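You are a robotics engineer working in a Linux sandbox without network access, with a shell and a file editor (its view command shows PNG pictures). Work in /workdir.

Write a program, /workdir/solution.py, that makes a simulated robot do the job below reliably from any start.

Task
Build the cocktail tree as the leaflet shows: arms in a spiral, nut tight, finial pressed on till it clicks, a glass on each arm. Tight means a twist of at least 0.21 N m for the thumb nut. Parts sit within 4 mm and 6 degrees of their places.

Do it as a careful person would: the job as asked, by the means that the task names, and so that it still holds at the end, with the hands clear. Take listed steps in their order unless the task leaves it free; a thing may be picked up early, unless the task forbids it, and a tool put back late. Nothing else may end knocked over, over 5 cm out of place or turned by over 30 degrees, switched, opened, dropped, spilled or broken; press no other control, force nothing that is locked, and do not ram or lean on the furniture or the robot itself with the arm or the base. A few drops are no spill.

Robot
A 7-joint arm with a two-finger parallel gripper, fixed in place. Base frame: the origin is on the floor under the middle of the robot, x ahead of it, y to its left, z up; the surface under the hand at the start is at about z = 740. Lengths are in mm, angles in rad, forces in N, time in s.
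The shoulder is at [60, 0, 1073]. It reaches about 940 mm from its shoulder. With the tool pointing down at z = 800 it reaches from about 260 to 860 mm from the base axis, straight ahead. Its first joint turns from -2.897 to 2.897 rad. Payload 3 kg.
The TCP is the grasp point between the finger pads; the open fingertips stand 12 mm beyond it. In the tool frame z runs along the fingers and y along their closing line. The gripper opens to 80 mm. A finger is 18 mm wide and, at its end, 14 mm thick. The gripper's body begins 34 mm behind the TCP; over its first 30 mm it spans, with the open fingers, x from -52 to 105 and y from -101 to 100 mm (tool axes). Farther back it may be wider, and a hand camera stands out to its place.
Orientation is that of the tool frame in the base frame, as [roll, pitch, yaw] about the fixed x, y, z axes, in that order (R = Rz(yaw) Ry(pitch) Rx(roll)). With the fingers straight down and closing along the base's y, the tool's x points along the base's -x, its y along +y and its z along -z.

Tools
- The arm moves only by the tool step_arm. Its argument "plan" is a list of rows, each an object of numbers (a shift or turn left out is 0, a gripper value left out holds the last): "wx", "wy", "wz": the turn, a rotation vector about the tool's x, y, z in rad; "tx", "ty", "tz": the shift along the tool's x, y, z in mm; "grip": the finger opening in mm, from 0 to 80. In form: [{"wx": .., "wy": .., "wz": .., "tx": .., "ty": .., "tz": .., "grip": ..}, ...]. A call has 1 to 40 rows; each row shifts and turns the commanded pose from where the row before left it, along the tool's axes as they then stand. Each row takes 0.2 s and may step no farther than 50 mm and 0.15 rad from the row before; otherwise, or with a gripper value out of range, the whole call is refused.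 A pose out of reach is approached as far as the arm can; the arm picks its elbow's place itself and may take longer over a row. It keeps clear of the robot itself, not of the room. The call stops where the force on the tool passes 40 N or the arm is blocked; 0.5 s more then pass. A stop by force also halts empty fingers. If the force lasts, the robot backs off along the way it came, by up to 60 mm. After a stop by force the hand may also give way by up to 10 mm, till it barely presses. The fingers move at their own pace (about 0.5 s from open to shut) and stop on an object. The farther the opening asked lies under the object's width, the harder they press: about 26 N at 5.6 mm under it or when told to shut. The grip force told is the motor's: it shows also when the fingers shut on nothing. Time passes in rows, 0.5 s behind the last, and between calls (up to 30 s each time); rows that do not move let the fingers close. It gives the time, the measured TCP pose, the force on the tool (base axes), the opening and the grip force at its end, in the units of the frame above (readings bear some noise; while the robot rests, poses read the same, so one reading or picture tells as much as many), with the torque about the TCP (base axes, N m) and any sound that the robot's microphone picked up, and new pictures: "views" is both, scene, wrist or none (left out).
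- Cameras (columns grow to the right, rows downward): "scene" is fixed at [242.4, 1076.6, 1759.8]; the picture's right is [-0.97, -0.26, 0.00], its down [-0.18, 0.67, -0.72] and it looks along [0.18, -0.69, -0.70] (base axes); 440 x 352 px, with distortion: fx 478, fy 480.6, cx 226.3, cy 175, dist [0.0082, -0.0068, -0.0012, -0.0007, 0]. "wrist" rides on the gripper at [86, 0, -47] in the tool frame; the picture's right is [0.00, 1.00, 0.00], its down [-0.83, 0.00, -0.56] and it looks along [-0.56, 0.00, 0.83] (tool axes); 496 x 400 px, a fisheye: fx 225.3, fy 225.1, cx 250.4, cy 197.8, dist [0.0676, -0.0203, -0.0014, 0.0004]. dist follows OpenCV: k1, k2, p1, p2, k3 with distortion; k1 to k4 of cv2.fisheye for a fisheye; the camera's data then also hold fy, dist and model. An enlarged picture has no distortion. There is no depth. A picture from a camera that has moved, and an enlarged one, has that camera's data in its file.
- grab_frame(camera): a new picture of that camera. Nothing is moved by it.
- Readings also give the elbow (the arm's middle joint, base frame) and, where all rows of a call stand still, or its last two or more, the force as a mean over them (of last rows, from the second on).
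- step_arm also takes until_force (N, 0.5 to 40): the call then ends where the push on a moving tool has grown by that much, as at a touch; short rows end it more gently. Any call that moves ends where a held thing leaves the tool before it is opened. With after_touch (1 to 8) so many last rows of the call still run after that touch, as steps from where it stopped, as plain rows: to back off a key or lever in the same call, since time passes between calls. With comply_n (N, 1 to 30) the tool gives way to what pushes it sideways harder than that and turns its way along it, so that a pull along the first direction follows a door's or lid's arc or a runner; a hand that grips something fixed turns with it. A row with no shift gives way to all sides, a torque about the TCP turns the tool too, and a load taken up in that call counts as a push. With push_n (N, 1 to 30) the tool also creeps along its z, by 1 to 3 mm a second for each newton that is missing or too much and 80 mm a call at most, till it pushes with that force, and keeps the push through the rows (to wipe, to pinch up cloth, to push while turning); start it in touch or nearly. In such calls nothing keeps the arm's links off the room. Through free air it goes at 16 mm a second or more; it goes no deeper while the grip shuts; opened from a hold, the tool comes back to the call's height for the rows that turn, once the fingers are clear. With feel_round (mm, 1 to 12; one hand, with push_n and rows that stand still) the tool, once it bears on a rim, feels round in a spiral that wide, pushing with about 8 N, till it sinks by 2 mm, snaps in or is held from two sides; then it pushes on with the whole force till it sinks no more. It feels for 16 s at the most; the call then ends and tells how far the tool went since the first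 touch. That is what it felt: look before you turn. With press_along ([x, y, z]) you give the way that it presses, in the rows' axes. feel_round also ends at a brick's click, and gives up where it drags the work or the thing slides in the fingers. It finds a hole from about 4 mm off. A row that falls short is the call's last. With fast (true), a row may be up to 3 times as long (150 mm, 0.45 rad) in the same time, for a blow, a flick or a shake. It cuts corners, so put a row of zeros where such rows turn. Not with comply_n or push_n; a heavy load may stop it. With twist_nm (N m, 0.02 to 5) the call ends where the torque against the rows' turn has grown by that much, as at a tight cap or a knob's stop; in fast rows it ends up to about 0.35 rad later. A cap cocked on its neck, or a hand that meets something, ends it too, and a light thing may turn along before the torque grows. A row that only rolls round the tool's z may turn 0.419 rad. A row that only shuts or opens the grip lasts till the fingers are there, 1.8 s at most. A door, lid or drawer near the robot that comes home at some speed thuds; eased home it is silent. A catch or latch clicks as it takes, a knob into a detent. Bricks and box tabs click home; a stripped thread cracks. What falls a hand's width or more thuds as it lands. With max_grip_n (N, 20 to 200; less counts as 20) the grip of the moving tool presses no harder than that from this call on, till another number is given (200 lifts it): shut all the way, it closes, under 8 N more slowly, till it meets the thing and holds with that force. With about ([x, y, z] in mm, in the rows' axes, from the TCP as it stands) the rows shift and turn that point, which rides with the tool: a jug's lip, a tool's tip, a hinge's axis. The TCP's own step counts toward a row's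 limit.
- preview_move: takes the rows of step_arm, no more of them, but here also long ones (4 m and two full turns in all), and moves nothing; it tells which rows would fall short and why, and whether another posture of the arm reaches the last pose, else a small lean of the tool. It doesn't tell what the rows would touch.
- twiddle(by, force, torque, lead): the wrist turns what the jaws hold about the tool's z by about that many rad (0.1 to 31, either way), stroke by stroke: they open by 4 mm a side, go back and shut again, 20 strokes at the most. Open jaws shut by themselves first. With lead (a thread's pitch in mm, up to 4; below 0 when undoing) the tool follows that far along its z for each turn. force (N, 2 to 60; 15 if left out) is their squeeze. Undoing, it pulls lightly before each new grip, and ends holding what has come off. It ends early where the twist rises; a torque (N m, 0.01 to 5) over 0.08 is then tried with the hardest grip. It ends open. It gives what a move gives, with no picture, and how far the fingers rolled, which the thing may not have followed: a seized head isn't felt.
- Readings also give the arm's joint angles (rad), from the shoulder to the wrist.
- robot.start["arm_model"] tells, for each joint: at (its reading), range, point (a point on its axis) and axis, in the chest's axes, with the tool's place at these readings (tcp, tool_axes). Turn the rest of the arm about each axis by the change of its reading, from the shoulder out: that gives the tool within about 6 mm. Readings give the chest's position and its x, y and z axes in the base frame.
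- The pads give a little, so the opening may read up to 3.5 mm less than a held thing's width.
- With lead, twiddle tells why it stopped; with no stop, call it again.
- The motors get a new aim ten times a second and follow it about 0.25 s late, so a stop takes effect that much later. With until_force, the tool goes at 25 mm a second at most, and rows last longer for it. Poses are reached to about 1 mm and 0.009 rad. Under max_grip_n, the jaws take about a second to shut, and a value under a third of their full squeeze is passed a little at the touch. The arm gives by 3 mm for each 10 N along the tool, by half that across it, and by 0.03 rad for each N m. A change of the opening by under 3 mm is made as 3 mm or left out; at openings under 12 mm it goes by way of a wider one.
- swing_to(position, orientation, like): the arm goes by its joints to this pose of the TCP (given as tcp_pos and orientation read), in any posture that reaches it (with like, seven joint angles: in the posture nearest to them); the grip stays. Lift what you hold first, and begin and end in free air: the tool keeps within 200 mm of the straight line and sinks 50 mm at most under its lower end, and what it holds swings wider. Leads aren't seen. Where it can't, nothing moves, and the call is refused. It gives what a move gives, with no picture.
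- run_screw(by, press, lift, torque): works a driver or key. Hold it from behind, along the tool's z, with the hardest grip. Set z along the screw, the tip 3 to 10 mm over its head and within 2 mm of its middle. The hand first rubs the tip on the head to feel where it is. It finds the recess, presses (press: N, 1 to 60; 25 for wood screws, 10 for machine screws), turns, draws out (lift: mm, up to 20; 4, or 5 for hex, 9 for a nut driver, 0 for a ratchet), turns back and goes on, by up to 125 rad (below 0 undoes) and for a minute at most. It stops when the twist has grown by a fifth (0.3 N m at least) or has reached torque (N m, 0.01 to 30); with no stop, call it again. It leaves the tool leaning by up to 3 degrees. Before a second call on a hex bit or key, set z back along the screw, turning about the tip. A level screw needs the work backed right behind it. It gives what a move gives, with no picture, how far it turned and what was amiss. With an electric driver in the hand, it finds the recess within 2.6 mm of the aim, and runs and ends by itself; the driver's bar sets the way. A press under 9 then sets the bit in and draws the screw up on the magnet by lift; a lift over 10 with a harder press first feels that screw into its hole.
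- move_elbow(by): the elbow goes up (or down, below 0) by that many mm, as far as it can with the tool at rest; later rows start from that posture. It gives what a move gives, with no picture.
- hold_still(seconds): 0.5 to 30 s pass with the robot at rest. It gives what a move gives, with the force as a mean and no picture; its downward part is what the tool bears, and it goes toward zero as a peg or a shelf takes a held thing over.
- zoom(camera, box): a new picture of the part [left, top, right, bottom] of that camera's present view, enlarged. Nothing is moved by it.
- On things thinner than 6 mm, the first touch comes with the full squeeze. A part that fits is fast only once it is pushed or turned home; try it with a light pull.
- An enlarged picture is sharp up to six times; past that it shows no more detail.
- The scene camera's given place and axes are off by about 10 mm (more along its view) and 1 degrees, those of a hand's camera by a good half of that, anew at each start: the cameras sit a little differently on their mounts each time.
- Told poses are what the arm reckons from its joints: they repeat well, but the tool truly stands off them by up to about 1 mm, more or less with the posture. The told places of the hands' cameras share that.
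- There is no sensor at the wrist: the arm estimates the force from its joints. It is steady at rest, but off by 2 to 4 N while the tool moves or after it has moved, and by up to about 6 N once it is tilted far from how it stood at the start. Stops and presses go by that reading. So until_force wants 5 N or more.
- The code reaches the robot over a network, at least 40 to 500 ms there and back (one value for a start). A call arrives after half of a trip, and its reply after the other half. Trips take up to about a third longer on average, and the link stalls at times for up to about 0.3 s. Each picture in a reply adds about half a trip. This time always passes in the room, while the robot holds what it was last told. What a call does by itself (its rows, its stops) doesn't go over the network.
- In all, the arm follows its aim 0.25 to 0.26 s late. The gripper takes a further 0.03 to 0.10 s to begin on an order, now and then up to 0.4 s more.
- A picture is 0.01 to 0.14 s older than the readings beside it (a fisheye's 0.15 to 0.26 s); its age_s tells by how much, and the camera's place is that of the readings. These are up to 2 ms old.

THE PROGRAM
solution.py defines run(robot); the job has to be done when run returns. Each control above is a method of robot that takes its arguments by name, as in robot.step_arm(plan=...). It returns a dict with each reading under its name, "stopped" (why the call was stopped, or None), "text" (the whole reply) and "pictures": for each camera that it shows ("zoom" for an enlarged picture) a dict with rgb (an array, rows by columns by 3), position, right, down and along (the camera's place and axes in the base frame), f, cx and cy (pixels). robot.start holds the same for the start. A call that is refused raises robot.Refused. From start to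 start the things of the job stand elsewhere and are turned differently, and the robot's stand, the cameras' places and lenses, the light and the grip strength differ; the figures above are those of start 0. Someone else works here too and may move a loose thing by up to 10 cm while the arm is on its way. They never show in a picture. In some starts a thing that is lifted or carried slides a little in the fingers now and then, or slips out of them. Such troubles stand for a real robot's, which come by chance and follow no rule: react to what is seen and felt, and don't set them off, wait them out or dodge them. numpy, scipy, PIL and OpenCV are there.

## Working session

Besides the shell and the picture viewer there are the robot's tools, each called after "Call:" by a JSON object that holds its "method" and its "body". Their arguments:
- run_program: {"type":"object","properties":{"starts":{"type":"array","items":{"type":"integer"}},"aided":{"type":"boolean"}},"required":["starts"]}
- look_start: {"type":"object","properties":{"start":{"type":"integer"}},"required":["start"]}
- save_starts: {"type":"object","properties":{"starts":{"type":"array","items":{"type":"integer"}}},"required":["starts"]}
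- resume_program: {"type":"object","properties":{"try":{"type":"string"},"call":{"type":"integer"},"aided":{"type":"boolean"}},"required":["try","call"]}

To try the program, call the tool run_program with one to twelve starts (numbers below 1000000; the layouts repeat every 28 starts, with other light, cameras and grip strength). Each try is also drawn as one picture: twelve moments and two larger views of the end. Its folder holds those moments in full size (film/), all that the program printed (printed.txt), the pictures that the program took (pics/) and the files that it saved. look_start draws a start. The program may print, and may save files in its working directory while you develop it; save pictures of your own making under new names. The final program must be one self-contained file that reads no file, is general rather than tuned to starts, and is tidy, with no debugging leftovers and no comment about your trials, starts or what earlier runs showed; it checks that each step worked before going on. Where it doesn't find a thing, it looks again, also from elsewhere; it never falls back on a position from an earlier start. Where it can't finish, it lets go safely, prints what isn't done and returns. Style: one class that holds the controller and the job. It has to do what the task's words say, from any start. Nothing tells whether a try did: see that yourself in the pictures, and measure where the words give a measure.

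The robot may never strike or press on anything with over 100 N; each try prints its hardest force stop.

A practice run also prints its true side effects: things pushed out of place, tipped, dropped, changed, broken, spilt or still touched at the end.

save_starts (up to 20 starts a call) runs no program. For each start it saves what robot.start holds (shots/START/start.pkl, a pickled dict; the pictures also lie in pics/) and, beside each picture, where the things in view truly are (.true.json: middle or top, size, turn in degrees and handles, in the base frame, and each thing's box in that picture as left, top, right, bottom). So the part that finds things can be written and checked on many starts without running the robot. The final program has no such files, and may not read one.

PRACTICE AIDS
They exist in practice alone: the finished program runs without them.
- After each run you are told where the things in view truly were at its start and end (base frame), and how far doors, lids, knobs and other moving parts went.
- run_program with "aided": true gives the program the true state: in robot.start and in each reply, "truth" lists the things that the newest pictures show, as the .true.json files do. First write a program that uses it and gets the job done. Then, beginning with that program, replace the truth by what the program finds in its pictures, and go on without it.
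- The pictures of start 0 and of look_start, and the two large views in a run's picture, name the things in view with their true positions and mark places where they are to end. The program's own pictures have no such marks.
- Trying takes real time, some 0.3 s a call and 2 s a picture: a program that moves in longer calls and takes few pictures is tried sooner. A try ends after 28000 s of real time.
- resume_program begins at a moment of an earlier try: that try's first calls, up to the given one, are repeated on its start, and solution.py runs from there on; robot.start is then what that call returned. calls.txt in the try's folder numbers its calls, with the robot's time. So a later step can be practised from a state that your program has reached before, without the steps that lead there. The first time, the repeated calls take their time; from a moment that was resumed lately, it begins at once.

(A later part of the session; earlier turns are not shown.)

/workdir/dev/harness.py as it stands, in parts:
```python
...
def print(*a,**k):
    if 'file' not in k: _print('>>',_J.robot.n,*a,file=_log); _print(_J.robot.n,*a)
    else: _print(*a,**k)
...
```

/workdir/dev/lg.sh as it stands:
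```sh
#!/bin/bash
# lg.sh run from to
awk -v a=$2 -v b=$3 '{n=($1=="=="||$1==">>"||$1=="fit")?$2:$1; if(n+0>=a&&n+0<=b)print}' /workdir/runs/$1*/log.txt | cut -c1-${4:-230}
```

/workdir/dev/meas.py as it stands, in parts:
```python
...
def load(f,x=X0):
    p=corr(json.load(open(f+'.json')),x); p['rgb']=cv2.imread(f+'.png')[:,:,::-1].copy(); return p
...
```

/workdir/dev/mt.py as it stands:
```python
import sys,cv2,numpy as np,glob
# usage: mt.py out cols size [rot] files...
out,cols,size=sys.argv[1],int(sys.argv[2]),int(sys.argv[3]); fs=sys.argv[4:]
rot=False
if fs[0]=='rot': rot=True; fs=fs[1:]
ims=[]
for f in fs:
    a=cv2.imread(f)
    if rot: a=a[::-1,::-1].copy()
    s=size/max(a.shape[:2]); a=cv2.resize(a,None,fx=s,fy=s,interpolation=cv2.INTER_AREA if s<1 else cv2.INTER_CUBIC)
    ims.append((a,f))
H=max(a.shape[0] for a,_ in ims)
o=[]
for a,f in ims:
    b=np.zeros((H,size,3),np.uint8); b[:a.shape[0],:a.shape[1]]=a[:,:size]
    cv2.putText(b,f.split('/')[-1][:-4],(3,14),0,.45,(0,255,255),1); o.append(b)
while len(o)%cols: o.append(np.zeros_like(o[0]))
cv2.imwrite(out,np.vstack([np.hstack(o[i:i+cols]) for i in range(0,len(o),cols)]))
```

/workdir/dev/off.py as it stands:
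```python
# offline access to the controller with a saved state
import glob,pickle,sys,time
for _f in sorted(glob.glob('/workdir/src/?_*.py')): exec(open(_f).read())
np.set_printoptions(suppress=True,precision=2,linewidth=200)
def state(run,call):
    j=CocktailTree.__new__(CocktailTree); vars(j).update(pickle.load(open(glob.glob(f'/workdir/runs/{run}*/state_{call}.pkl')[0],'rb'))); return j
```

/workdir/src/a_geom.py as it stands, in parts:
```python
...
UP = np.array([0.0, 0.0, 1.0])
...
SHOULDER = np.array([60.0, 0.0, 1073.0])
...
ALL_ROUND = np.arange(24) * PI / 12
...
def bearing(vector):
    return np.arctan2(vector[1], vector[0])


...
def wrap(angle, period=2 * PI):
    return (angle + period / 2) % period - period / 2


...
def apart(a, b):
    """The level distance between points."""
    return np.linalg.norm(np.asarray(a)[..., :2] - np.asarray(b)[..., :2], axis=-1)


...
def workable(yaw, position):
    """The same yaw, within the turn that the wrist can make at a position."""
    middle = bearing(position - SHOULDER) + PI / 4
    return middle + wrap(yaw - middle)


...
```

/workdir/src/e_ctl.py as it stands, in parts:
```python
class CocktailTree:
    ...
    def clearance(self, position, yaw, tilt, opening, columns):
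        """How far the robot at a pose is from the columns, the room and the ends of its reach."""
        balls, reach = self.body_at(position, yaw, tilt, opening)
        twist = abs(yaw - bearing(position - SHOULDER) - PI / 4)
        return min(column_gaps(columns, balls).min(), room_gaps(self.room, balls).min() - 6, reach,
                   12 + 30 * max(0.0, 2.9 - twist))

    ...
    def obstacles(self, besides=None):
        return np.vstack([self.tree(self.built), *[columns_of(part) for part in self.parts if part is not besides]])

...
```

```bash
cd /workdir; for s in 1 2 3 4; do echo "-- $s"; grep -E "^mount" runs/020_start$s/log.txt | cut -c1-130; grep -E "hexagon|arm shows_seated| cup " runs/020_start$s/log.txt | cut -c1-140 | head -12; done; dev/lg.sh 020_start1 33 58 190
```

```text
-- 1
mount [-7.99 -0.75 -8.2  -0.64 -0.09 -0.06] foot [427.01 341.67 740.  ] first -115.21072701788627 room [-239.88 -597.48] [459.73 5
== 11 read_hexagon () 11:40
12 t20 travel<bring_camera<read_hexagon p[353.8, 324.5, 1010.8] F[0.4, -0.2, 2.1] Mz0.1 g80.0 e1 q[ 0.  -0.2 -2.4]  
   fit 13 stud read_hexagon share 0.72 at [427.14 340.39 740.  ] d[ 0.13 -1.28 -0.  ] w[ 0. -0.  0.]
   fit 13 hexagon read_hexagon share 0.45 at [427.01 340.28 740.  ] d[-0.13 -0.11  0.  ] w[ 0.  -0.   4.8]
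   fit 64 arm shows_seated share 0.86 at [427.44 341.66 771.53] d[-0.58  0.41  1.53] w[-0.   2.7 -4.8]
   fit 126 arm shows_seated share 0.85 at [426.97 341.64 797.69] d[0.33 0.15 1.69] w[ 0.   2.9 -4.8]
   fit 175 arm shows_seated share 0.46 at [427.42 341.5  823.83] d[ 0.05 -0.12  1.83] w[ 0.   1.5 -4.4]
   fit 234 arm shows_seated share 0.62 at [427.26 342.35 850.62] d[ 0.3  -0.1   2.62] w[ 0.   2.5 -4.5]
   fit 289 arm shows_seated share 0.60 at [426.66 342.88 877.18] d[ 0.92 -0.14  3.18] w[ 0.   2.3 -4.4]
   fit 381 arm shows_seated share 0.72 at [426.9  341.87 902.43] d[-0.28 -0.09  2.43] w[ 0.   6.3 -4.7]
   fit 434 cup fit_glass share 0.88 at [382.67 263.54 771.06] d[-0.27 -6.74  1.06] w[-0.1  0.1  0. ]
   fit 452 cup fit_glass share 0.95 at [472.83 264.39 797.45] d[-0.23 -6.54  1.45] w[-0.   0.2  0. ]
-- 2
mount [-1.03 -2.81  9.31 -0.26 -0.62  0.09] foot [543.34  81.82 740.  ] first -165.7827091875974 room [-241.16 -599.02] [460.74 60
== 11 read_hexagon () 11:39
12 t20 travel<bring_camera<read_hexagon p[473.7, 108.7, 1010.0] F[-1.9, 1.1, -0.5] Mz-0.14 g80.1 e-45 q[-0.4 -0.4 -2.2]  
   fit 13 stud read_hexagon share 0.88 at [542.93  81.96 740.01] d[-0.41  0.14  0.01] w[-0. -0.  0.]
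   fit 13 hexagon read_hexagon share 0.82 at [542.91  82.02 740.01] d[-0.02  0.06  0.  ] w[-0.  -0.  14.2]
   fit 49 arm shows_seated share 0.83 at [543.71  82.02 771.76] d[-0.6  -0.29  1.76] w[-0.   2.6  0.9]
   fit 100 arm shows_seated share 0.88 at [543.48  81.33 797.86] d[0.02 0.01 1.86] w[0.  2.9 0.8]
   fit 145 arm shows_seated share 0.85 at [543.53  81.35 824.55] d[ 0.21 -0.45  2.55] w[0.  3.1 0.8]
   fit 187 arm shows_seated share 0.82 at [543.74  81.72 850.87] d[-0.09 -0.52  2.87] w[0.  3.  0.8]
   fit 252 arm shows_seated share 0.84 at [543.75  81.89 876.34] d[-0.18 -0.61  2.34] w[0.  2.8 1.1]
   fit 378 arm shows_seated share 0.86 at [543.61  82.   903.09] d[-0.45 -0.36  3.09] w[0.  6.9 1.1]
   fit 428 cup fit_glass share 0.89 at [456.74  58.64 771.14] d[-0.87  0.34  1.14] w[ 0.1 -0.2  0. ]
   fit 437 cup fit_glass share 0.83 at [456.2   58.19 771.33] d[-0.24  0.65  1.33] w[ 0.  -0.1  0. ]
-- 3
mount [ 9.53  7.46  2.23 -0.34 -0.02 -0.28] foot [ 542.32 -276.72  740.  ] first 150.74428256761692 room [-239.9  -596.86] [459.42
== 13 read_hexagon () 11:42
14 t24 travel<bring_camera<read_hexagon p[507.5, -210.2, 1010.6] F[-1.5, 0.6, 1.7] Mz-0.03 g80.0 e16 q[ 0.3 -0.1 -2.4]  
   fit 15 stud read_hexagon share 0.92 at [ 541.86 -276.77  740.  ] d[-0.46 -0.05 -0.  ] w[-0. -0. -0.]
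   fit 15 hexagon read_hexagon share 0.84 at [ 541.6  -276.77  740.  ] d[-0.26 -0.    0.  ] w[  0.   -0.  -29.3]
   fit 68 arm shows_seated share 0.82 at [ 542.61 -276.59  770.71] d[-0.17 -0.36  0.71] w[ 0.   2.5 -0.6]
   fit 110 arm shows_seated share 0.88 at [ 542.3  -276.65  797.1 ] d[-0.23 -0.83  1.1 ] w[ 0.   2.9 -0.6]
   fit 153 arm shows_seated share 0.83 at [ 541.81 -277.04  823.42] d[-0.36 -0.35  1.42] w[ 0.   2.9 -0.8]
   fit 209 arm shows_seated share 0.85 at [ 541.92 -277.    850.24] d[-0.13 -0.28  2.24] w[ 0.   3.  -0.7]
   fit 264 arm shows_seated share 0.82 at [ 542.41 -277.23  876.34] d[ 0.33 -0.19  2.34] w[ 0.   2.8 -0.5]
   fit 322 arm shows_seated share 0.77 at [ 542.82 -277.09  903.95] d[ 0.31 -0.71  3.95] w[ 0.   7.8 -0.4]
   fit 388 cup fit_glass share 0.86 at [ 464.85 -228.12  770.98] d[ 1.73 -4.8   0.98] w[-0.  -0.2 -0. ]
   fit 396 cup fit_glass share 0.85 at [ 463.94 -228.3   770.72] d[ 2.43 -4.19  0.72] w[-0.  -0.2 -0. ]
-- 4
mount [ 2.66  0.6   3.64  0.14 -0.71 -0.04] foot [426.22 342.76 740.  ] first -119.22390907014288 room [-240.28 -597.96] [458.55 5
== 11 read_hexagon () 11:40
12 t20 travel<bring_camera<read_hexagon p[353.5, 326.5, 1010.0] F[-0.7, -0.3, 0.6] Mz-0.05 g79.9 e-11 q[-0.1 -0.2 -2.3]  
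   fit 13 stud read_hexagon share 0.89 at [425.5 342.9 740. ] d[-0.72  0.14  0.  ] w[-0. -0. -0.]
   fit 13 hexagon read_hexagon share 0.80 at [425.44 342.94 740.  ] d[-0.06  0.04  0.  ] w[-0.  -0.   0.8]
   fit 51 arm shows_seated share 0.83 at [426.02 342.64 771.56] d[ 0.33 -0.22  1.56] w[ 0.   2.6 -0.5]
   fit 94 arm shows_seated share 0.89 at [426.26 342.62 798.1 ] d[-0.05 -0.3   2.1 ] w[ 0.   2.9 -0.5]
   fit 137 arm shows_seated share 0.83 at [426.33 342.54 824.56] d[-0.36 -0.24  2.56] w[ 0.   3.  -0.5]
   fit 180 arm shows_seated share 0.82 at [426.5  342.85 850.48] d[-0.39 -0.47  2.48] w[ 0.   2.9 -0.6]
   fit 223 arm shows_seated share 0.87 at [426.3  342.88 876.73] d[-0.35 -0.15  2.73] w[ 0.   2.8 -0.5]
   fit 291 arm shows_seated share 0.77 at [426.18 343.22 903.02] d[-0.14 -0.58  3.02] w[ 0.   6.6 -0.2]
   fit 360 cup fit_glass share 0.93 at [381.68 264.43 771.47] d[-0.03 -0.94  1.47] w[-0.1  0.2  0. ]
   fit 377 cup fit_glass share 0.95 at [471.46 265.14 797.24] d[-0.5  -0.89  1.24] w[-0.   0.1  0. ]
33 t77 lower_to<descend<grab p[232.0, 384.9, 758.4] F[0.8, 1.5, 2.8] Mz0.11 g30.0 e-36 q[ 0.2  0.2 -2.3]  
34 t78 descend<grab<take p[230.5, 384.1, 755.5] F[2.7, 0.1, -0.4] Mz0.04 g30.0 e-37 q[ 0.2  0.2 -2.3]  
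35 t80 set_grip<grab<take p[230.4, 384.5, 754.8] F[1.5, -1.0, 1.8] Mz-0.03 g7.0 e-37 q[ 0.2  0.2 -2.3]  
36 t85 travel<bring_camera<sight_stud p[460.6, 411.8, 982.3] F[1.3, 0.2, 1.5] Mz-0.07 g7.0 e-4 q[ 0.1  0.1 -0.4]  
   fit 37 stud sight_stud share 0.89 at [426.61 341.52 740.  ] d[-0.39 -0.15  0.  ] w[-0.  0.  0.]
   fit 38 arm look_in_hand share 0.94 at [483.43 461.44 968.94] d[ 1.15 -0.31  1.33] w[-0.  -0.2 -0.1]
39 t87 over_stud<fit_arm<_p p[404.3, 291.8, 980.7] F[0.5, 2.7, -1.1] Mz0.07 g7.0 e-3 q[-0.   0.1 -0.5]  
40 t88 align<over_stud<fit_arm p[404.7, 292.3, 957.2] F[1.4, 0.8, 1.6] Mz0.11 g7.0 e-2 q[-0.   0.1 -0.6]  
41 t89 align<over_stud<fit_arm p[403.9, 292.5, 957.2] F[2.4, -0.2, 1.6] Mz0.05 g7.0 e-3 q[-0.   0.1 -0.6]  
42 t90 align<over_stud<fit_arm p[403.5, 291.5, 957.2] F[2.8, 0.4, 0.8] Mz0.13 g7.0 e-2 q[-0.   0.1 -0.6]  
43 t92 lower_to<sink<fit_arm p[403.8, 291.5, 927.3] F[0.9, 1.0, 0.4] Mz0.34 g7.0 e-1 q[-0.   0.2 -0.6]  
   fit 44 arm look_in_hand share 0.92 at [426.84 341.11 913.84] d[-0.06  0.31 -0.1 ] w[-0.   0.  -0.1]
45 t93 align<fit_arm<_p p[404.2, 292.4, 927.6] F[1.4, 0.7, 1.8] Mz0.23 g7.0 e-1 q[-0.   0.2 -0.6]  
46 t94 align<fit_arm<_p p[403.6, 291.5, 927.1] F[1.4, 0.4, 2.1] Mz0.22 g7.0 e-1 q[-0.   0.2 -0.6]  
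47 t96 lower_to<sink<fit_arm p[403.7, 291.8, 918.4] F[1.8, 2.0, 2.7] Mz0.15 g7.0 e-1 q[-0.   0.2 -0.6] stopped in row 3: the force on the tool changed by as much as was asked; the commanded 
>> 47 Trying again: the arm's hub caught on the pole.
48 t97 rise<recover<_p p[403.8, 291.7, 985.5] F[2.0, 0.0, 1.5] Mz0.03 g7.0 e-2 q[-0.   0.1 -0.5]  
49 t99 travel<bring_camera<sight_stud p[459.8, 412.1, 981.1] F[0.6, 0.2, 0.3] Mz0.15 g7.0 e-3 q[ 0.   0.1 -0.4]  
   fit 50 stud sight_stud share 0.89 at [426.82 341.31 740.  ] d[ 0.21 -0.21  0.  ] w[-0.  0. -0.]
   fit 51 arm look_in_hand share 0.93 at [483.27 461.2  968.46] d[0.31 0.23 0.66] w[-0.3  0.7 -0.1]
52 t101 over_stud<fit_arm<_p p[403.4, 292.9, 981.1] F[1.5, 0.4, -0.5] Mz0.02 g7.0 e0 q[ 0.   0.1 -0.5]  
53 t102 align<over_stud<fit_arm p[403.4, 292.7, 958.3] F[0.4, 0.8, 0.3] Mz0.11 g7.0 e0 q[ 0.   0.1 -0.5]  
54 t104 lower_to<sink<fit_arm p[404.2, 293.0, 927.1] F[-0.2, 0.7, 2.5] Mz0.21 g7.0 e0 q[ 0.   0.2 -0.6]  
   fit 55 arm look_in_hand share 0.92 at [427.48 342.02 913.82] d[-0.02 -0.09  0.12] w[0.  0.  0.1]
56 t106 align<fit_arm<_p p[404.2, 292.9, 927.2] F[0.0, 0.9, 2.6] Mz0.21 g7.0 e0 q[ 0.   0.2 -0.6]  
57 t106 align<fit_arm<_p p[403.0, 292.1, 928.1] F[1.1, 1.5, 0.7] Mz0.08 g7.0 e1 q[ 0.   0.2 -0.6]  
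58 t108 align<fit_arm<_p p[404.1, 291.9, 926.7] F[1.5, 0.4, 1.4] Mz0.06 g7.0 e-0 q[ 0.   0.2 -0.6]  
```

```bash
cd /workdir; python3 dev/mt.py v/a.png 4 330 runs/020_start1/fits/013_{stud,hexagon}.jpg runs/020_start2/fits/013_hexagon.jpg runs/020_start4/fits/013_hexagon.jpg; dev/lg.sh 020_start2 292 378 175 | grep -v -E "rise<|bring_camera" | head -70
```

```text
292 t467 descend<grab<take p[418.8, 259.5, 799.8] F[1.0, -0.4, 0.2] Mz0.0 g30.0 e31 q[-0.3  0.3 -3. ]  
293 t469 lower_to<descend<grab p[418.5, 259.1, 758.6] F[-0.6, 1.5, 0.0] Mz0.05 g30.0 e35 q[-0.2  0.4 -3.1]  
294 t470 descend<grab<take p[417.7, 260.5, 755.7] F[0.6, 1.7, 0.2] Mz-0.02 g30.0 e34 q[-0.2  0.4 -3.1]  
295 t471 set_grip<grab<take p[417.7, 260.5, 754.6] F[0.5, 1.5, 0.9] Mz0.0 g7.2 e34 q[-0.2  0.4 -3.1]  
   fit 297 stud sight_stud share 0.89 at [543.09  81.68 740.03] d[ 0.07 -0.21  0.03] w[0. 0. 0.]
   fit 298 arm look_in_hand share 0.88 at [635.64 -12.54 969.98] d[0.67 0.12 0.91] w[ 0.1 -0.2  0. ]
299 t482 over_stud<fit_arm<_p p[504.6, 121.8, 981.8] F[1.3, -0.4, 0.5] Mz-0.16 g7.2 e-23 q[-0.4 -0.4  1.4]  
300 t482 align<over_stud<fit_arm p[504.2, 121.0, 957.3] F[-0.3, 0.5, 0.5] Mz-0.05 g7.2 e-16 q[-0.4 -0.4  1.4]  
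301 t484 lower_to<sink<fit_arm p[504.5, 121.3, 927.9] F[0.8, -0.2, -1.1] Mz-0.13 g7.2 e-5 q[-0.4 -0.3  1.4]  
   fit 302 arm look_in_hand share 0.87 at [542.73  82.09 914.73] d[0.31 0.01 0.24] w[-0.  -0.1 -0.1]
303 t486 align<fit_arm<_p p[504.5, 121.5, 927.1] F[1.1, -0.1, -2.2] Mz-0.16 g7.2 e-5 q[-0.4 -0.3  1.4]  
304 t486 align<fit_arm<_p p[504.7, 121.5, 927.5] F[0.8, -0.1, -1.9] Mz-0.11 g7.2 e-5 q[-0.4 -0.3  1.4]  
305 t487 align<fit_arm<_p p[505.3, 120.4, 927.3] F[0.3, -0.5, -1.1] Mz-0.1 g7.2 e-5 q[-0.4 -0.3  1.4]  
306 t489 lower_to<sink<fit_arm p[504.9, 121.4, 914.7] F[-2.6, 0.4, 6.0] Mz0.08 g7.2 e-0 q[-0.4 -0.4  1.4]  
>> 306 Trying again: the arm's hub caught on the pole.
   fit 309 stud sight_stud share 0.87 at [542.78  82.   740.03] d[-0.31  0.32  0.03] w[0. 0. 0.]
   fit 310 arm look_in_hand share 0.86 at [635.79 -12.4  969.24] d[0.09 0.05 0.19] w[-0.   0.1 -0. ]
311 t494 over_stud<fit_arm<_p p[504.4, 122.6, 981.7] F[1.0, 0.0, -0.8] Mz-0.16 g7.2 e-24 q[-0.5 -0.4  1.4]  
312 t495 align<over_stud<fit_arm p[504.6, 122.5, 957.5] F[0.3, -0.4, -1.0] Mz-0.14 g7.2 e-16 q[-0.5 -0.4  1.4]  
313 t496 align<over_stud<fit_arm p[504.4, 121.0, 957.4] F[0.2, 0.8, -1.7] Mz-0.24 g7.2 e-17 q[-0.5 -0.4  1.4]  
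314 t498 lower_to<sink<fit_arm p[504.4, 121.3, 926.4] F[0.2, -0.6, 1.3] Mz0.04 g7.2 e-5 q[-0.5 -0.4  1.4]  
   fit 315 arm look_in_hand share 0.87 at [542.83  81.72 913.51] d[-0.43  0.07 -0.14] w[-0.1 -0.  -0. ]
316 t499 align<fit_arm<_p p[504.5, 122.7, 927.7] F[0.6, -1.0, -0.5] Mz-0.14 g7.2 e-6 q[-0.5 -0.4  1.4]  
317 t500 align<fit_arm<_p p[504.2, 122.2, 927.5] F[0.8, -0.5, -0.1] Mz-0.04 g7.2 e-6 q[-0.5 -0.4  1.4]  
318 t501 align<fit_arm<_p p[505.0, 121.3, 926.0] F[1.4, 0.7, 0.9] Mz-0.05 g7.2 e-5 q[-0.5 -0.4  1.4]  
319 t502 lower_to<sink<fit_arm p[504.8, 121.4, 914.4] F[-0.6, -1.2, 3.0] Mz-0.04 g7.2 e-1 q[-0.5 -0.4  1.4]  
>> 319 Trying again: the arm's hub caught on the pole.
   fit 322 stud sight_stud share 0.90 at [542.89  82.13 740.03] d[0.11 0.13 0.03] w[-0.  0. -0.]
   fit 323 arm look_in_hand share 0.87 at [635.69 -11.5  969.04] d[0.58 0.05 0.04] w[-0.1  0.   0. ]
324 t507 over_stud<fit_arm<_p p[504.7, 122.9, 981.5] F[0.1, 0.2, 1.1] Mz-0.05 g7.2 e-21 q[-0.4 -0.4  1.4]  
325 t508 align<over_stud<fit_arm p[505.2, 122.2, 957.7] F[0.0, -0.6, 1.3] Mz-0.03 g7.2 e-14 q[-0.4 -0.4  1.4]  
326 t509 align<over_stud<fit_arm p[505.3, 122.1, 956.6] F[0.4, -0.8, 0.7] Mz-0.03 g7.2 e-13 q[-0.4 -0.4  1.4]  
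327 t510 align<over_stud<fit_arm p[504.3, 121.9, 957.6] F[0.8, -0.2, 0.3] Mz0.0 g7.2 e-14 q[-0.4 -0.4  1.4]  
328 t512 lower_to<sink<fit_arm p[504.5, 121.4, 926.7] F[0.9, 0.3, 1.2] Mz0.0 g7.2 e-4 q[-0.4 -0.4  1.4]  
   fit 329 arm look_in_hand share 0.85 at [542.72  81.95 913.71] d[-0.34  0.   -0.13] w[-0.1 -0.1 -0. ]
330 t513 align<fit_arm<_p p[504.8, 122.7, 927.7] F[0.1, 0.8, -0.6] Mz-0.03 g7.2 e-5 q[-0.4 -0.3  1.4]  
331 t514 align<fit_arm<_p p[505.4, 121.8, 927.6] F[-0.1, 1.0, 0.5] Mz0.08 g7.2 e-4 q[-0.4 -0.3  1.4]  
332 t515 align<fit_arm<_p p[504.3, 121.3, 927.3] F[-0.2, 0.8, 0.5] Mz-0.09 g7.2 e-4 q[-0.4 -0.4  1.4]  
333 t516 lower_to<sink<fit_arm p[504.8, 121.4, 914.0] F[-0.9, 0.4, 6.9] Mz0.0 g7.2 e0 q[-0.4 -0.4  1.4]  
>> 333 Trying again: the arm's hub caught on the pole.
   fit 336 stud sight_stud share 0.92 at [542.97  82.17 740.02] d[0.07 0.03 0.02] w[0. 0. 0.]
   fit 337 arm look_in_hand share 0.89 at [635.98 -11.52 969.49] d[ 0.12 -0.2   0.17] w[0.  0.2 0. ]
338 t521 over_stud<fit_arm<_p p[504.6, 122.8, 980.9] F[-0.3, -0.4, 1.4] Mz0.09 g7.2 e-22 q[-0.4 -0.4  1.4]  
339 t522 align<over_stud<fit_arm p[505.0, 123.0, 957.9] F[1.0, -0.1, 0.5] Mz-0.11 g7.2 e-15 q[-0.4 -0.4  1.4]  
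340 t523 align<over_stud<fit_arm p[504.3, 121.5, 956.5] F[0.1, -1.0, 0.5] Mz-0.1 g7.2 e-15 q[-0.4 -0.4  1.4]  
341 t525 lower_to<sink<fit_arm p[504.4, 121.3, 927.2] F[0.9, 0.0, 1.4] Mz-0.01 g7.2 e-5 q[-0.4 -0.4  1.4]  
   fit 342 arm look_in_hand share 0.87 at [542.7   82.05 909.33] d[ 0.04 -0.02 -5.17] w[-0.1 -1.8 -0.1]
343 t526 align<fit_arm<_p p[503.9, 122.3, 930.5] F[-0.3, 0.8, -0.5] Mz-0.16 g7.2 e-7 q[-0.4 -0.4  1.4]  
344 t527 align<fit_arm<_p p[504.0, 122.4, 930.5] F[-0.2, 0.9, -0.5] Mz-0.16 g7.2 e-7 q[-0.4 -0.4  1.4]  
345 t528 align<fit_arm<_p p[505.4, 122.1, 930.6] F[-0.6, 1.1, 0.4] Mz-0.12 g7.2 e-6 q[-0.4 -0.4  1.4]  
346 t529 lower_to<sink<fit_arm p[504.8, 121.7, 917.8] F[-2.8, -1.6, 4.9] Mz-0.17 g7.2 e-1 q[-0.4 -0.4  1.4]  
>> 346 Trying again: the arm's hub caught on the pole.
   fit 349 stud sight_stud share 0.90 at [542.99  82.01 740.03] d[ 0.02 -0.16  0.03] w[-0.  0. -0.]
   fit 350 arm look_in_hand share 0.88 at [636.47 -11.89 968.86] d[0.44 0.03 0.6 ] w[0.1 0.2 0. ]
351 t534 over_stud<fit_arm<_p p[504.4, 122.9, 984.1] F[0.3, -0.8, 0.1] Mz-0.03 g7.2 e-25 q[-0.4 -0.4  1.4]  
352 t535 align<over_stud<fit_arm p[505.3, 122.8, 960.4] F[-0.3, 0.4, 1.5] Mz-0.05 g7.2 e-17 q[-0.4 -0.4  1.4]  
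353 t536 align<over_stud<fit_arm p[504.8, 121.2, 960.3] F[0.0, 0.0, 0.7] Mz-0.14 g7.2 e-18 q[-0.4 -0.4  1.4]  
354 t538 lower_to<sink<fit_arm p[504.8, 121.4, 928.9] F[0.7, -0.6, 1.1] Mz-0.11 g7.2 e-6 q[-0.4 -0.4  1.4]  
   fit 355 arm look_in_hand share 0.88 at [543.15  81.82 913.2 ] d[-0.26  0.14  0.13] w[-0.   0.1  0. ]
356 t540 align<fit_arm<_p p[505.2, 122.7, 929.8] F[0.1, -0.1, 0.7] Mz-0.04 g7.2 e-6 q[-0.4 -0.4  1.4]  
357 t540 align<fit_arm<_p p[503.8, 122.4, 929.7] F[0.2, -0.4, 0.8] Mz-0.07 g7.2 e-6 q[-0.4 -0.4  1.4]  
358 t542 align<fit_arm<_p p[504.6, 121.4, 929.6] F[0.3, -0.4, 0.7] Mz-0.09 g7.2 e-6 q[-0.4 -0.4  1.4]  
359 t543 lower_to<sink<fit_arm p[504.9, 121.8, 917.3] F[-1.6, -2.7, 5.3] Mz-0.05 g7.2 e-1 q[-0.4 -0.4  1.4]  
>> 359 Trying again: the arm's hub caught on the pole.
   fit 362 stud sight_stud share 0.89 at [543.04  82.07 740.02] d[0.05 0.07 0.02] w[-0.  0. -0.]
   fit 363 arm look_in_hand share 0.90 at [636.54 -12.01 968.3 ] d[0.17 0.03 0.04] w[0.2 0.1 0. ]
364 t548 over_stud<fit_arm<_p p[503.9, 122.6, 983.9] F[-0.6, -0.6, 0.2] Mz-0.17 g7.2 e-27 q[-0.5 -0.4  1.4]  
365 t549 align<over_stud<fit_arm p[504.9, 122.4, 960.1] F[-0.3, 0.8, 0.6] Mz0.13 g7.2 e-18 q[-0.5 -0.4  1.4]  
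366 t550 align<over_stud<fit_arm p[505.6, 121.5, 960.0] F[-0.4, 1.4, 1.0] Mz0.03 g7.2 e-18 q[-0.5 -0.4  1.4]  
367 t551 align<over_stud<fit_arm p[505.5, 121.6, 960.1] F[-0.4, 1.4, 1.0] Mz0.03 g7.2 e-18 q[-0.5 -0.4  1.4]  
```

View /workdir/v/a.png

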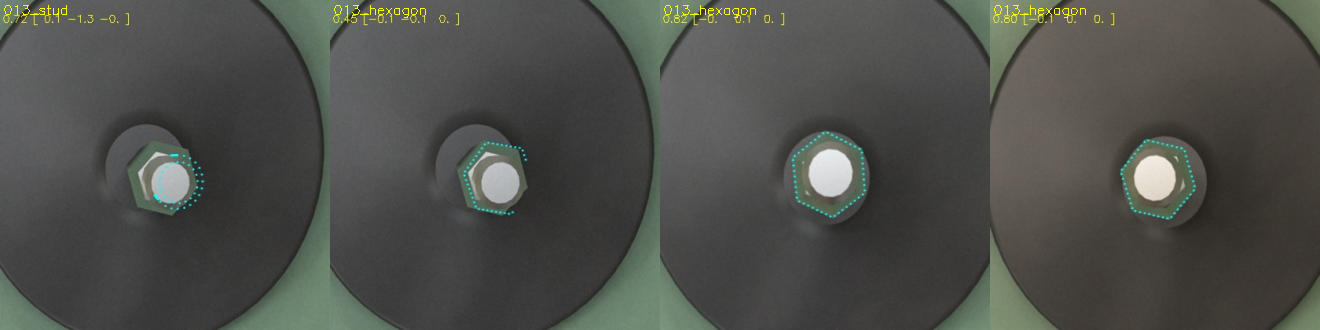

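```bash
cd /workdir; dev/lg.sh 020_start1 177 196 185 | sed 's/ q\[.*\]//' ; echo; dev/lg.sh 020_start2 66 84 185| sed 's/ q\[.*\]//'; echo; dev/lg.sh 020_start2 222 238 185| sed 's/ q\[.*\]//'; cat > /tmp/a.py <<'E'
import glob,pickle,re
exec(open('/workdir/dev/tl.py').read())
for s in (1,2,3,4):
    L=open(f'/workdir/runs/020_start{s}/log.txt').read()
    print(s,'slides',[(m[0],m[1],m[2],m[3]) for m in re.findall(r'fit (\d+) (\w+) look_in_hand share \S+ at \[.*?\] d\[(.*?)\] w\[(.*?)\]',L) if np.abs(np.array(m[2].split(),float)).max()>2.8 or np.abs(np.array(m[3].split(),float)).max()>3])
    for k in ('stud sight_stud','spacer shows_seated','spacer look_in_hand','nut look_in_hand','glass look_in_hand','glass shows_seated','locate_part'):
        print('  ',k,np.sort(np.array(re.findall(k+r' share (\S+)',L),float))[:6])
E
python3 /tmp/a.py
```

```text
177 t276 square_shoulder<reach_for<take p[461.4, 328.6, 1049.1] F[1.9, 0.5, 1.2] Mz-0.03 g30.0 e1  
178 t280 travel<reach_for<take p[480.8, 76.3, 914.0] F[2.4, -0.6, 0.5] Mz0.03 g45.0 e-13  
180 t283 travel<reach_for<take p[481.7, 77.6, 819.7] F[0.9, 0.4, 1.2] Mz0.1 g45.0 e0  
   fit 181 spacer locate_part share 0.90 at [483.06  75.6  740.26] d[-1.39  0.2   0.26] w[0. 0. 0.]
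182 t286 descend<grab<take p[481.0, 77.7, 799.5] F[0.5, -0.7, 2.3] Mz0.09 g45.0 e5  
183 t288 lower_to<descend<grab p[481.0, 77.8, 758.4] F[1.1, -1.3, 2.2] Mz0.19 g45.0 e19  
184 t289 descend<grab<take p[481.5, 75.5, 754.9] F[2.2, 0.3, 2.3] Mz0.08 g45.0 e21  
185 t290 set_grip<grab<take p[481.5, 75.7, 755.1] F[1.5, -0.3, 2.2] Mz0.09 g0.0 e21  
186 t291 set_grip<grab<take p[481.5, 75.7, 755.1] F[1.7, -0.4, 2.4] Mz0.09 g44.5 e21  
>> 186 Trying again: the fingers missed the spacer.
187 t293 rise<recover<_p p[480.8, 75.2, 919.1] F[1.8, -0.5, 0.4] Mz0.08 g44.5 e-6  
189 t296 travel<reach_for<take p[486.9, 17.1, 913.6] F[1.8, 1.0, -0.2] Mz-0.08 g44.5 e-14  
191 t299 travel<reach_for<take p[486.9, 16.5, 820.3] F[0.8, 0.8, 1.9] Mz0.24 g44.5 e-17  
   fit 192 spacer locate_part share 0.91 at [488.56  14.77 740.25] d[-1.52 -0.44  0.25] w[ 0.  0. -0.]
193 t300 descend<grab<take p[484.5, 16.4, 800.0] F[0.5, -1.6, 0.6] Mz0.04 g44.5 e-22  
194 t303 lower_to<descend<grab p[485.0, 16.3, 758.5] F[1.4, -0.7, 1.6] Mz0.26 g44.5 e-33  
195 t304 descend<grab<take p[484.6, 15.5, 756.5] F[1.3, -0.1, 2.0] Mz0.15 g44.5 e-34  
196 t305 set_grip<grab<take p[484.5, 15.6, 756.6] F[1.2, 0.1, 2.4] Mz0.14 g23.0 e-34  

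   fit 66 spacer shows_seated share 0.74 at [544.24  82.57 780.33] d[-1.03 -0.66 -1.67] w[-0.  0.  0.]
== 66 do_step ('arm', 1) 13:24
67 t133 travel<reach_for<take p[405.0, 213.0, 915.4] F[1.2, 0.8, 0.0] Mz0.17 g30.3 e-8  
69 t135 travel<reach_for<take p[406.1, 213.8, 820.1] F[-0.6, 1.3, 0.7] Mz-0.01 g30.3 e12  
   fit 70 arm locate_part share 0.92 at [378.39 261.84 741.65] d[ 0.8  -1.26  1.65] w[-0.  -0.   0.8]
71 t136 descend<grab<take p[406.0, 213.1, 800.9] F[-0.3, 0.6, -0.6] Mz0.02 g30.3 e15  
72 t139 lower_to<descend<grab p[405.6, 213.6, 759.2] F[-0.3, 1.6, -0.6] Mz-0.07 g30.3 e14  
73 t140 descend<grab<take p[406.2, 212.1, 755.2] F[-1.9, 1.5, -0.9] Mz0.12 g30.3 e14  
74 t141 set_grip<grab<take p[405.9, 212.5, 755.1] F[-1.7, 1.9, -0.6] Mz0.15 g0.0 e13  
75 t142 set_grip<grab<take p[405.8, 212.6, 755.1] F[-1.7, 1.8, -0.6] Mz0.15 g30.0 e13  
>> 75 Trying again: the fingers missed the arm.
76 t144 rise<recover<_p p[405.5, 211.7, 920.2] F[0.9, 0.8, -1.1] Mz-0.19 g30.0 e-11  
78 t147 travel<reach_for<take p[461.6, 350.0, 916.1] F[-0.6, 0.8, -0.8] Mz-0.04 g30.0 e5  
80 t149 travel<reach_for<take p[464.7, 350.4, 821.0] F[-0.2, 1.3, 0.0] Mz0.09 g30.0 e8  
   fit 81 arm locate_part share 0.90 at [407.94 341.58 741.25] d[-0.52  1.22  1.25] w[-0.  -0.  -1.7]
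82 t151 descend<grab<take p[464.2, 349.7, 800.9] F[0.6, 0.9, -0.3] Mz0.11 g30.0 e12  
83 t153 lower_to<descend<grab p[464.3, 349.7, 759.8] F[0.7, -1.1, 1.4] Mz0.08 g30.0 e10  
84 t154 descend<grab<take p[463.0, 349.7, 754.7] F[1.4, -1.1, -0.2] Mz-0.03 g30.0 e10  

222 t365 descend<grab<take p[603.4, 456.5, 755.2] F[0.8, 0.2, 0.2] Mz-0.01 g30.0 e38  
223 t366 set_grip<grab<take p[603.4, 456.5, 755.3] F[0.5, 0.2, 0.2] Mz-0.01 g7.2 e38  
224 t371 travel<bring_camera<sight_stud p[520.8, 7.0, 982.1] F[1.0, 0.4, -0.5] Mz0.05 g7.2 e-3  
   fit 225 stud sight_stud share 0.97 at [543.43  82.15 740.03] d[0.27 0.79 0.03] w[ 0. -0.  0.]
   fit 226 arm look_in_hand share 0.88 at [505.04 -46.74 968.28] d[0.29 0.17 1.25] w[ 0.  -0.2 -0.1]
227 t374 over_stud<fit_arm<_p p[559.0, 136.0, 981.3] F[-0.5, -0.1, -0.6] Mz-0.04 g7.2 e96  
228 t375 align<over_stud<fit_arm p[558.5, 136.0, 957.1] F[0.8, -0.6, -0.6] Mz-0.03 g7.2 e118  
229 t376 align<over_stud<fit_arm p[558.8, 135.9, 957.6] F[0.7, 0.1, -1.2] Mz0.0 g7.2 e124  
230 t378 lower_to<sink<fit_arm p[559.0, 136.0, 927.9] F[0.7, -2.0, 1.6] Mz0.09 g7.2 e160  
   fit 231 arm look_in_hand share 0.86 at [543.18  82.4  907.38] d[ 0.19  0.27 -6.86] w[-0.1 -3.3 -0. ]
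>> 231 Trying again: the arm's hub caught on the stud.
232 t379 rise<recover<_p p[558.2, 136.2, 984.7] F[0.7, 0.0, -0.5] Mz-0.02 g7.2 e156  
233 t381 raise_elbow<travel<bring_camera p[558.7, 136.1, 984.5] F[1.1, 0.1, -0.2] Mz0.05 g7.2 e92
234 t383 travel<bring_camera<sight_stud p[521.8, 5.2, 985.3] F[-0.8, -0.1, -0.8] Mz0.04 g7.2 e133  
235 t384 raise_elbow<travel<bring_camera p[521.9, 5.5, 985.4] F[-0.5, 1.4, 0.2] Mz0.24 g7.2 e47
   fit 236 stud sight_stud share 0.96 at [543.21  82.23 740.03] d[-0.22  0.08  0.03] w[ 0.  0. -0.]
   fit 237 arm look_in_hand share 0.86 at [506.22 -48.91 967.81] d[ 0.2  -0.13  0.17] w[-0.1  0.   0. ]
238 t386 over_stud<fit_arm<_p p[559.5, 136.7, 984.4] F[-1.0, -0.4, -1.3] Mz-0.04 g7.2 e112  
1 slides [('524', 'glass', ' 1.74 -0.4   4.64', ' 0.1 -2.1  0. '), ('532', 'glass', '-0.53 -0.01  5.95', ' 1.3  6.  -0. '), ('540', 'glass', ' 0.98 -0.04  6.05', ' 0.1  3.4 -0. ')]
   stud sight_stud [0.82 0.82 0.88 0.89 0.89 0.9 ]
   spacer shows_seated [0.66 0.67 0.73 0.75 0.75]
   spacer look_in_hand [0.78 0.78 0.81 0.93 0.95]
   nut look_in_hand [0.88]
   glass look_in_hand [0.59 0.62 0.64 0.66 0.72 0.72]
   glass shows_seated [0.37 0.4  0.41 0.41 0.44 0.46]
   locate_part [0.8  0.81 0.81 0.82 0.82 0.82]
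2 slides [('231', 'arm', ' 0.19  0.27 -6.86', '-0.1 -3.3 -0. '), ('342', 'arm', ' 0.04 -0.02 -5.17', '-0.1 -1.8 -0.1')]
   stud sight_stud [0.87 0.89 0.89 0.9  0.9  0.9 ]
   spacer shows_seated [0.62 0.66 0.69 0.71 0.74]
   spacer look_in_hand [0.79 0.8  0.81 0.82 0.87]
   nut look_in_hand [0.92]
   glass look_in_hand [0.66 0.66 0.66 0.68 0.68 0.69]
   glass shows_seated []
   locate_part [0.76 0.78 0.81 0.84 0.85 0.86]
3 slides []
   stud sight_stud [0.92 0.93 0.93 0.94 0.96 0.97]
   spacer shows_seated [0.62 0.62 0.64 0.68 0.71]
   spacer look_in_hand [0.81 0.82 0.82 0.84 0.89]
   nut look_in_hand [0.91]
   glass look_in_hand [0.81 0.82 0.82 0.83 0.83 0.85]
   glass shows_seated []
   locate_part [0.67 0.7  0.78 0.82 0.83 0.84]
4 slides [('278', 'arm', ' 0.56  0.24 -5.12', ' 0.4 -1.7  0. ')]
   stud sight_stud [0.91 0.91 0.94 0.95 0.95 0.95]
   spacer shows_seated [0.62 0.64 0.65 0.73 0.76]
   spacer look_in_hand [0.73 0.73 0.75 0.78 0.84]
   nut look_in_hand [0.88]
   glass look_in_hand [0.79 0.79 0.81 0.82 0.82 0.84]
   glass shows_seated [0.85 0.87 0.87 0.87 0.88 0.9 ]
   locate_part [0.72 0.76 0.8  0.81 0.81 0.84]
```

```bash
cd /workdir; cat > /tmp/a.py <<'E'
exec(open('/workdir/dev/off.py').read())
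for run,call in (('020_start3',376),('020_start2',417),('019',366)):
    j=state(run,call); j.parts=[]
    print(run,apart(j.foot,SHOULDER),np.degrees(wrap(j.first_angle-bearing(SHOULDER-j.foot))))
    for tier in range(6):
        seat=j.seat('glass',tier); cols=j.obstacles(); pos=seat.place+46*UP; out=[]
        for tilt in (0,.15,.3,.45,.6,-.2,-.4):
            c=[(j.clearance(pos,y,tilt,62,cols),y) for y in workable(ALL_ROUND,pos)]
            b=max(c); out.append(f'{tilt}:{b[0]:.0f}@{np.degrees(wrap(b[1]-seat.angle)):.0f}({sum(x[0]>10 for x in c)})')
        print('  ',tier,' '.join(out)); j.built.append(('glass',tier))
E
python3 /tmp/a.py; python3 dev/mt.py v/a.png 4 330 runs/020_start1/fits/{491,516}_glass.jpg runs/020_start2/fits/427_glass.jpg runs/020_start4/fits/359_glass.jpg;  python3 - <<'E'
import glob,pickle
r=[]
for f in sorted(glob.glob('/workdir/shots/*/start.pkl')): pass
print(pickle.load(open(f,'rb'))['arm_model'])
E
```

```text
020_start3 556.4519922844614 0.6142277847766872
   0 0:-6@29(0) 0.15:13@-166(1) 0.3:22@-151(4) 0.45:22@-151(5) 0.6:22@-151(5) -0.2:-4@29(0) -0.4:-3@29(0)
   1 0:15@149(3) 0.15:22@179(5) 0.3:24@179(7) 0.45:23@134(9) 0.6:23@134(9) -0.2:21@44(2) -0.4:21@44(4)
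   2 0:15@149(3) 0.15:22@179(6) 0.3:24@179(8) 0.45:23@134(9) 0.6:23@134(9) -0.2:22@-46(2) -0.4:23@-46(4)
   3 0:15@149(5) 0.15:22@179(7) 0.3:24@179(8) 0.45:23@134(9) 0.6:23@134(9) -0.2:22@-46(2) -0.4:23@-46(4)
   4 0:19@44(9) 0.15:22@-136(9) 0.3:22@134(8) 0.45:23@134(9) 0.6:23@134(9) -0.2:22@-46(3) -0.4:23@-46(6)
   5 0:23@179(9) 0.15:25@-166(9) 0.3:24@-151(9) 0.45:23@-151(9) 0.6:23@-151(10) -0.2:25@44(12) -0.4:23@-1(9)
020_start2 489.77491025635936 4.714418149844939
   0 0:-6@31(0) 0.15:12@-164(1) 0.3:21@-149(3) 0.45:22@-149(5) 0.6:22@-149(3) -0.2:-4@31(0) -0.4:-3@31(0)
   1 0:14@151(2) 0.15:22@-179(5) 0.3:23@-179(7) 0.45:23@136(9) 0.6:23@136(9) -0.2:22@46(2) -0.4:22@46(4)
   2 0:14@-179(3) 0.15:22@-179(6) 0.3:23@-179(8) 0.45:23@136(9) 0.6:23@136(9) -0.2:22@46(2) -0.4:22@46(4)
   3 0:14@-179(5) 0.15:22@-179(7) 0.3:23@-179(8) 0.45:23@136(9) 0.6:23@136(9) -0.2:22@46(2) -0.4:22@46(4)
   4 0:19@-44(9) 0.15:22@-134(9) 0.3:23@-134(8) 0.45:22@136(9) 0.6:22@136(9) -0.2:22@46(3) -0.4:22@-44(6)
   5 0:24@-149(9) 0.15:25@-164(9) 0.3:24@-149(9) 0.45:23@-179(9) 0.6:23@-179(10) -0.2:25@46(12) -0.4:23@46(9)
019 448.5258250649067 18.13727964057722
   0 0:-5@30(0) 0.15:13@-165(1) 0.3:21@-150(3) 0.45:22@-150(3) 0.6:21@-135(3) -0.2:-3@30(0) -0.4:-3@30(0)
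   1 0:14@150(2) 0.15:22@-180(5) 0.3:24@-180(8) 0.45:23@135(9) 0.6:23@135(9) -0.2:22@45(2) -0.4:22@45(4)
   2 0:14@-180(3) 0.15:22@-180(6) 0.3:24@-180(9) 0.45:23@135(9) 0.6:23@135(9) -0.2:22@45(2) -0.4:22@45(4)
   3 0:14@-180(5) 0.15:20@-180(7) 0.3:22@135(9) 0.45:23@135(9) 0.6:23@135(9) -0.2:22@45(2) -0.4:22@45(4)
   4 0:18@-45(9) 0.15:22@-135(9) 0.3:22@-135(9) 0.45:22@-150(9) 0.6:22@-150(9) -0.2:22@45(2) -0.4:23@-45(6)
   5 0:23@-180(9) 0.15:25@-150(9) 0.3:24@-180(9) 0.45:23@-180(7) 0.6:23@-180(7) -0.2:25@45(13) -0.4:23@30(9)
{'at': [0.78278, -0.27279, 0.0089, 2.47366, 0.00227, 0.94091, 0.78819], 'range': [[-2.86234, 2.86234], [-1.72788, 1.72788], [-2.86234, 2.86234], [0.10472, 3.03687], [-2.86234, 2.86234], [-0.57596, 3.12414], [-3.64774, 2.07694]], 'point': [[60.0, 0.0, 0.0], [60.0, 0.0, 0.0], [-0.3, -60.0, 304.3], [55.5, -3.5, 326.5], [308.0, 251.5, 166.9], [308.0, 251.5, 166.9], [369.9, 313.9, 59.9]], 'axis': [[0.0, 0.0, 1.0], [-0.7052, 0.709, 0.0], [-0.191, -0.19, 0.963], [-0.7113, 0.7029, -0.0024], [0.5689, 0.5736, -0.5893], [-0.7103, 0.7039, -0.0005], [0.0001, -0.0006, -1.0]], 'slides': [False, False, False, False, False, False, False], 'tcp': [370.0, 313.9, -40.1], 'tool_axes': [[-1.0, -0.0017, -0.0001], [-0.0017, 1.0, -0.0006], [0.0001, -0.0006, -1.0]]}
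```

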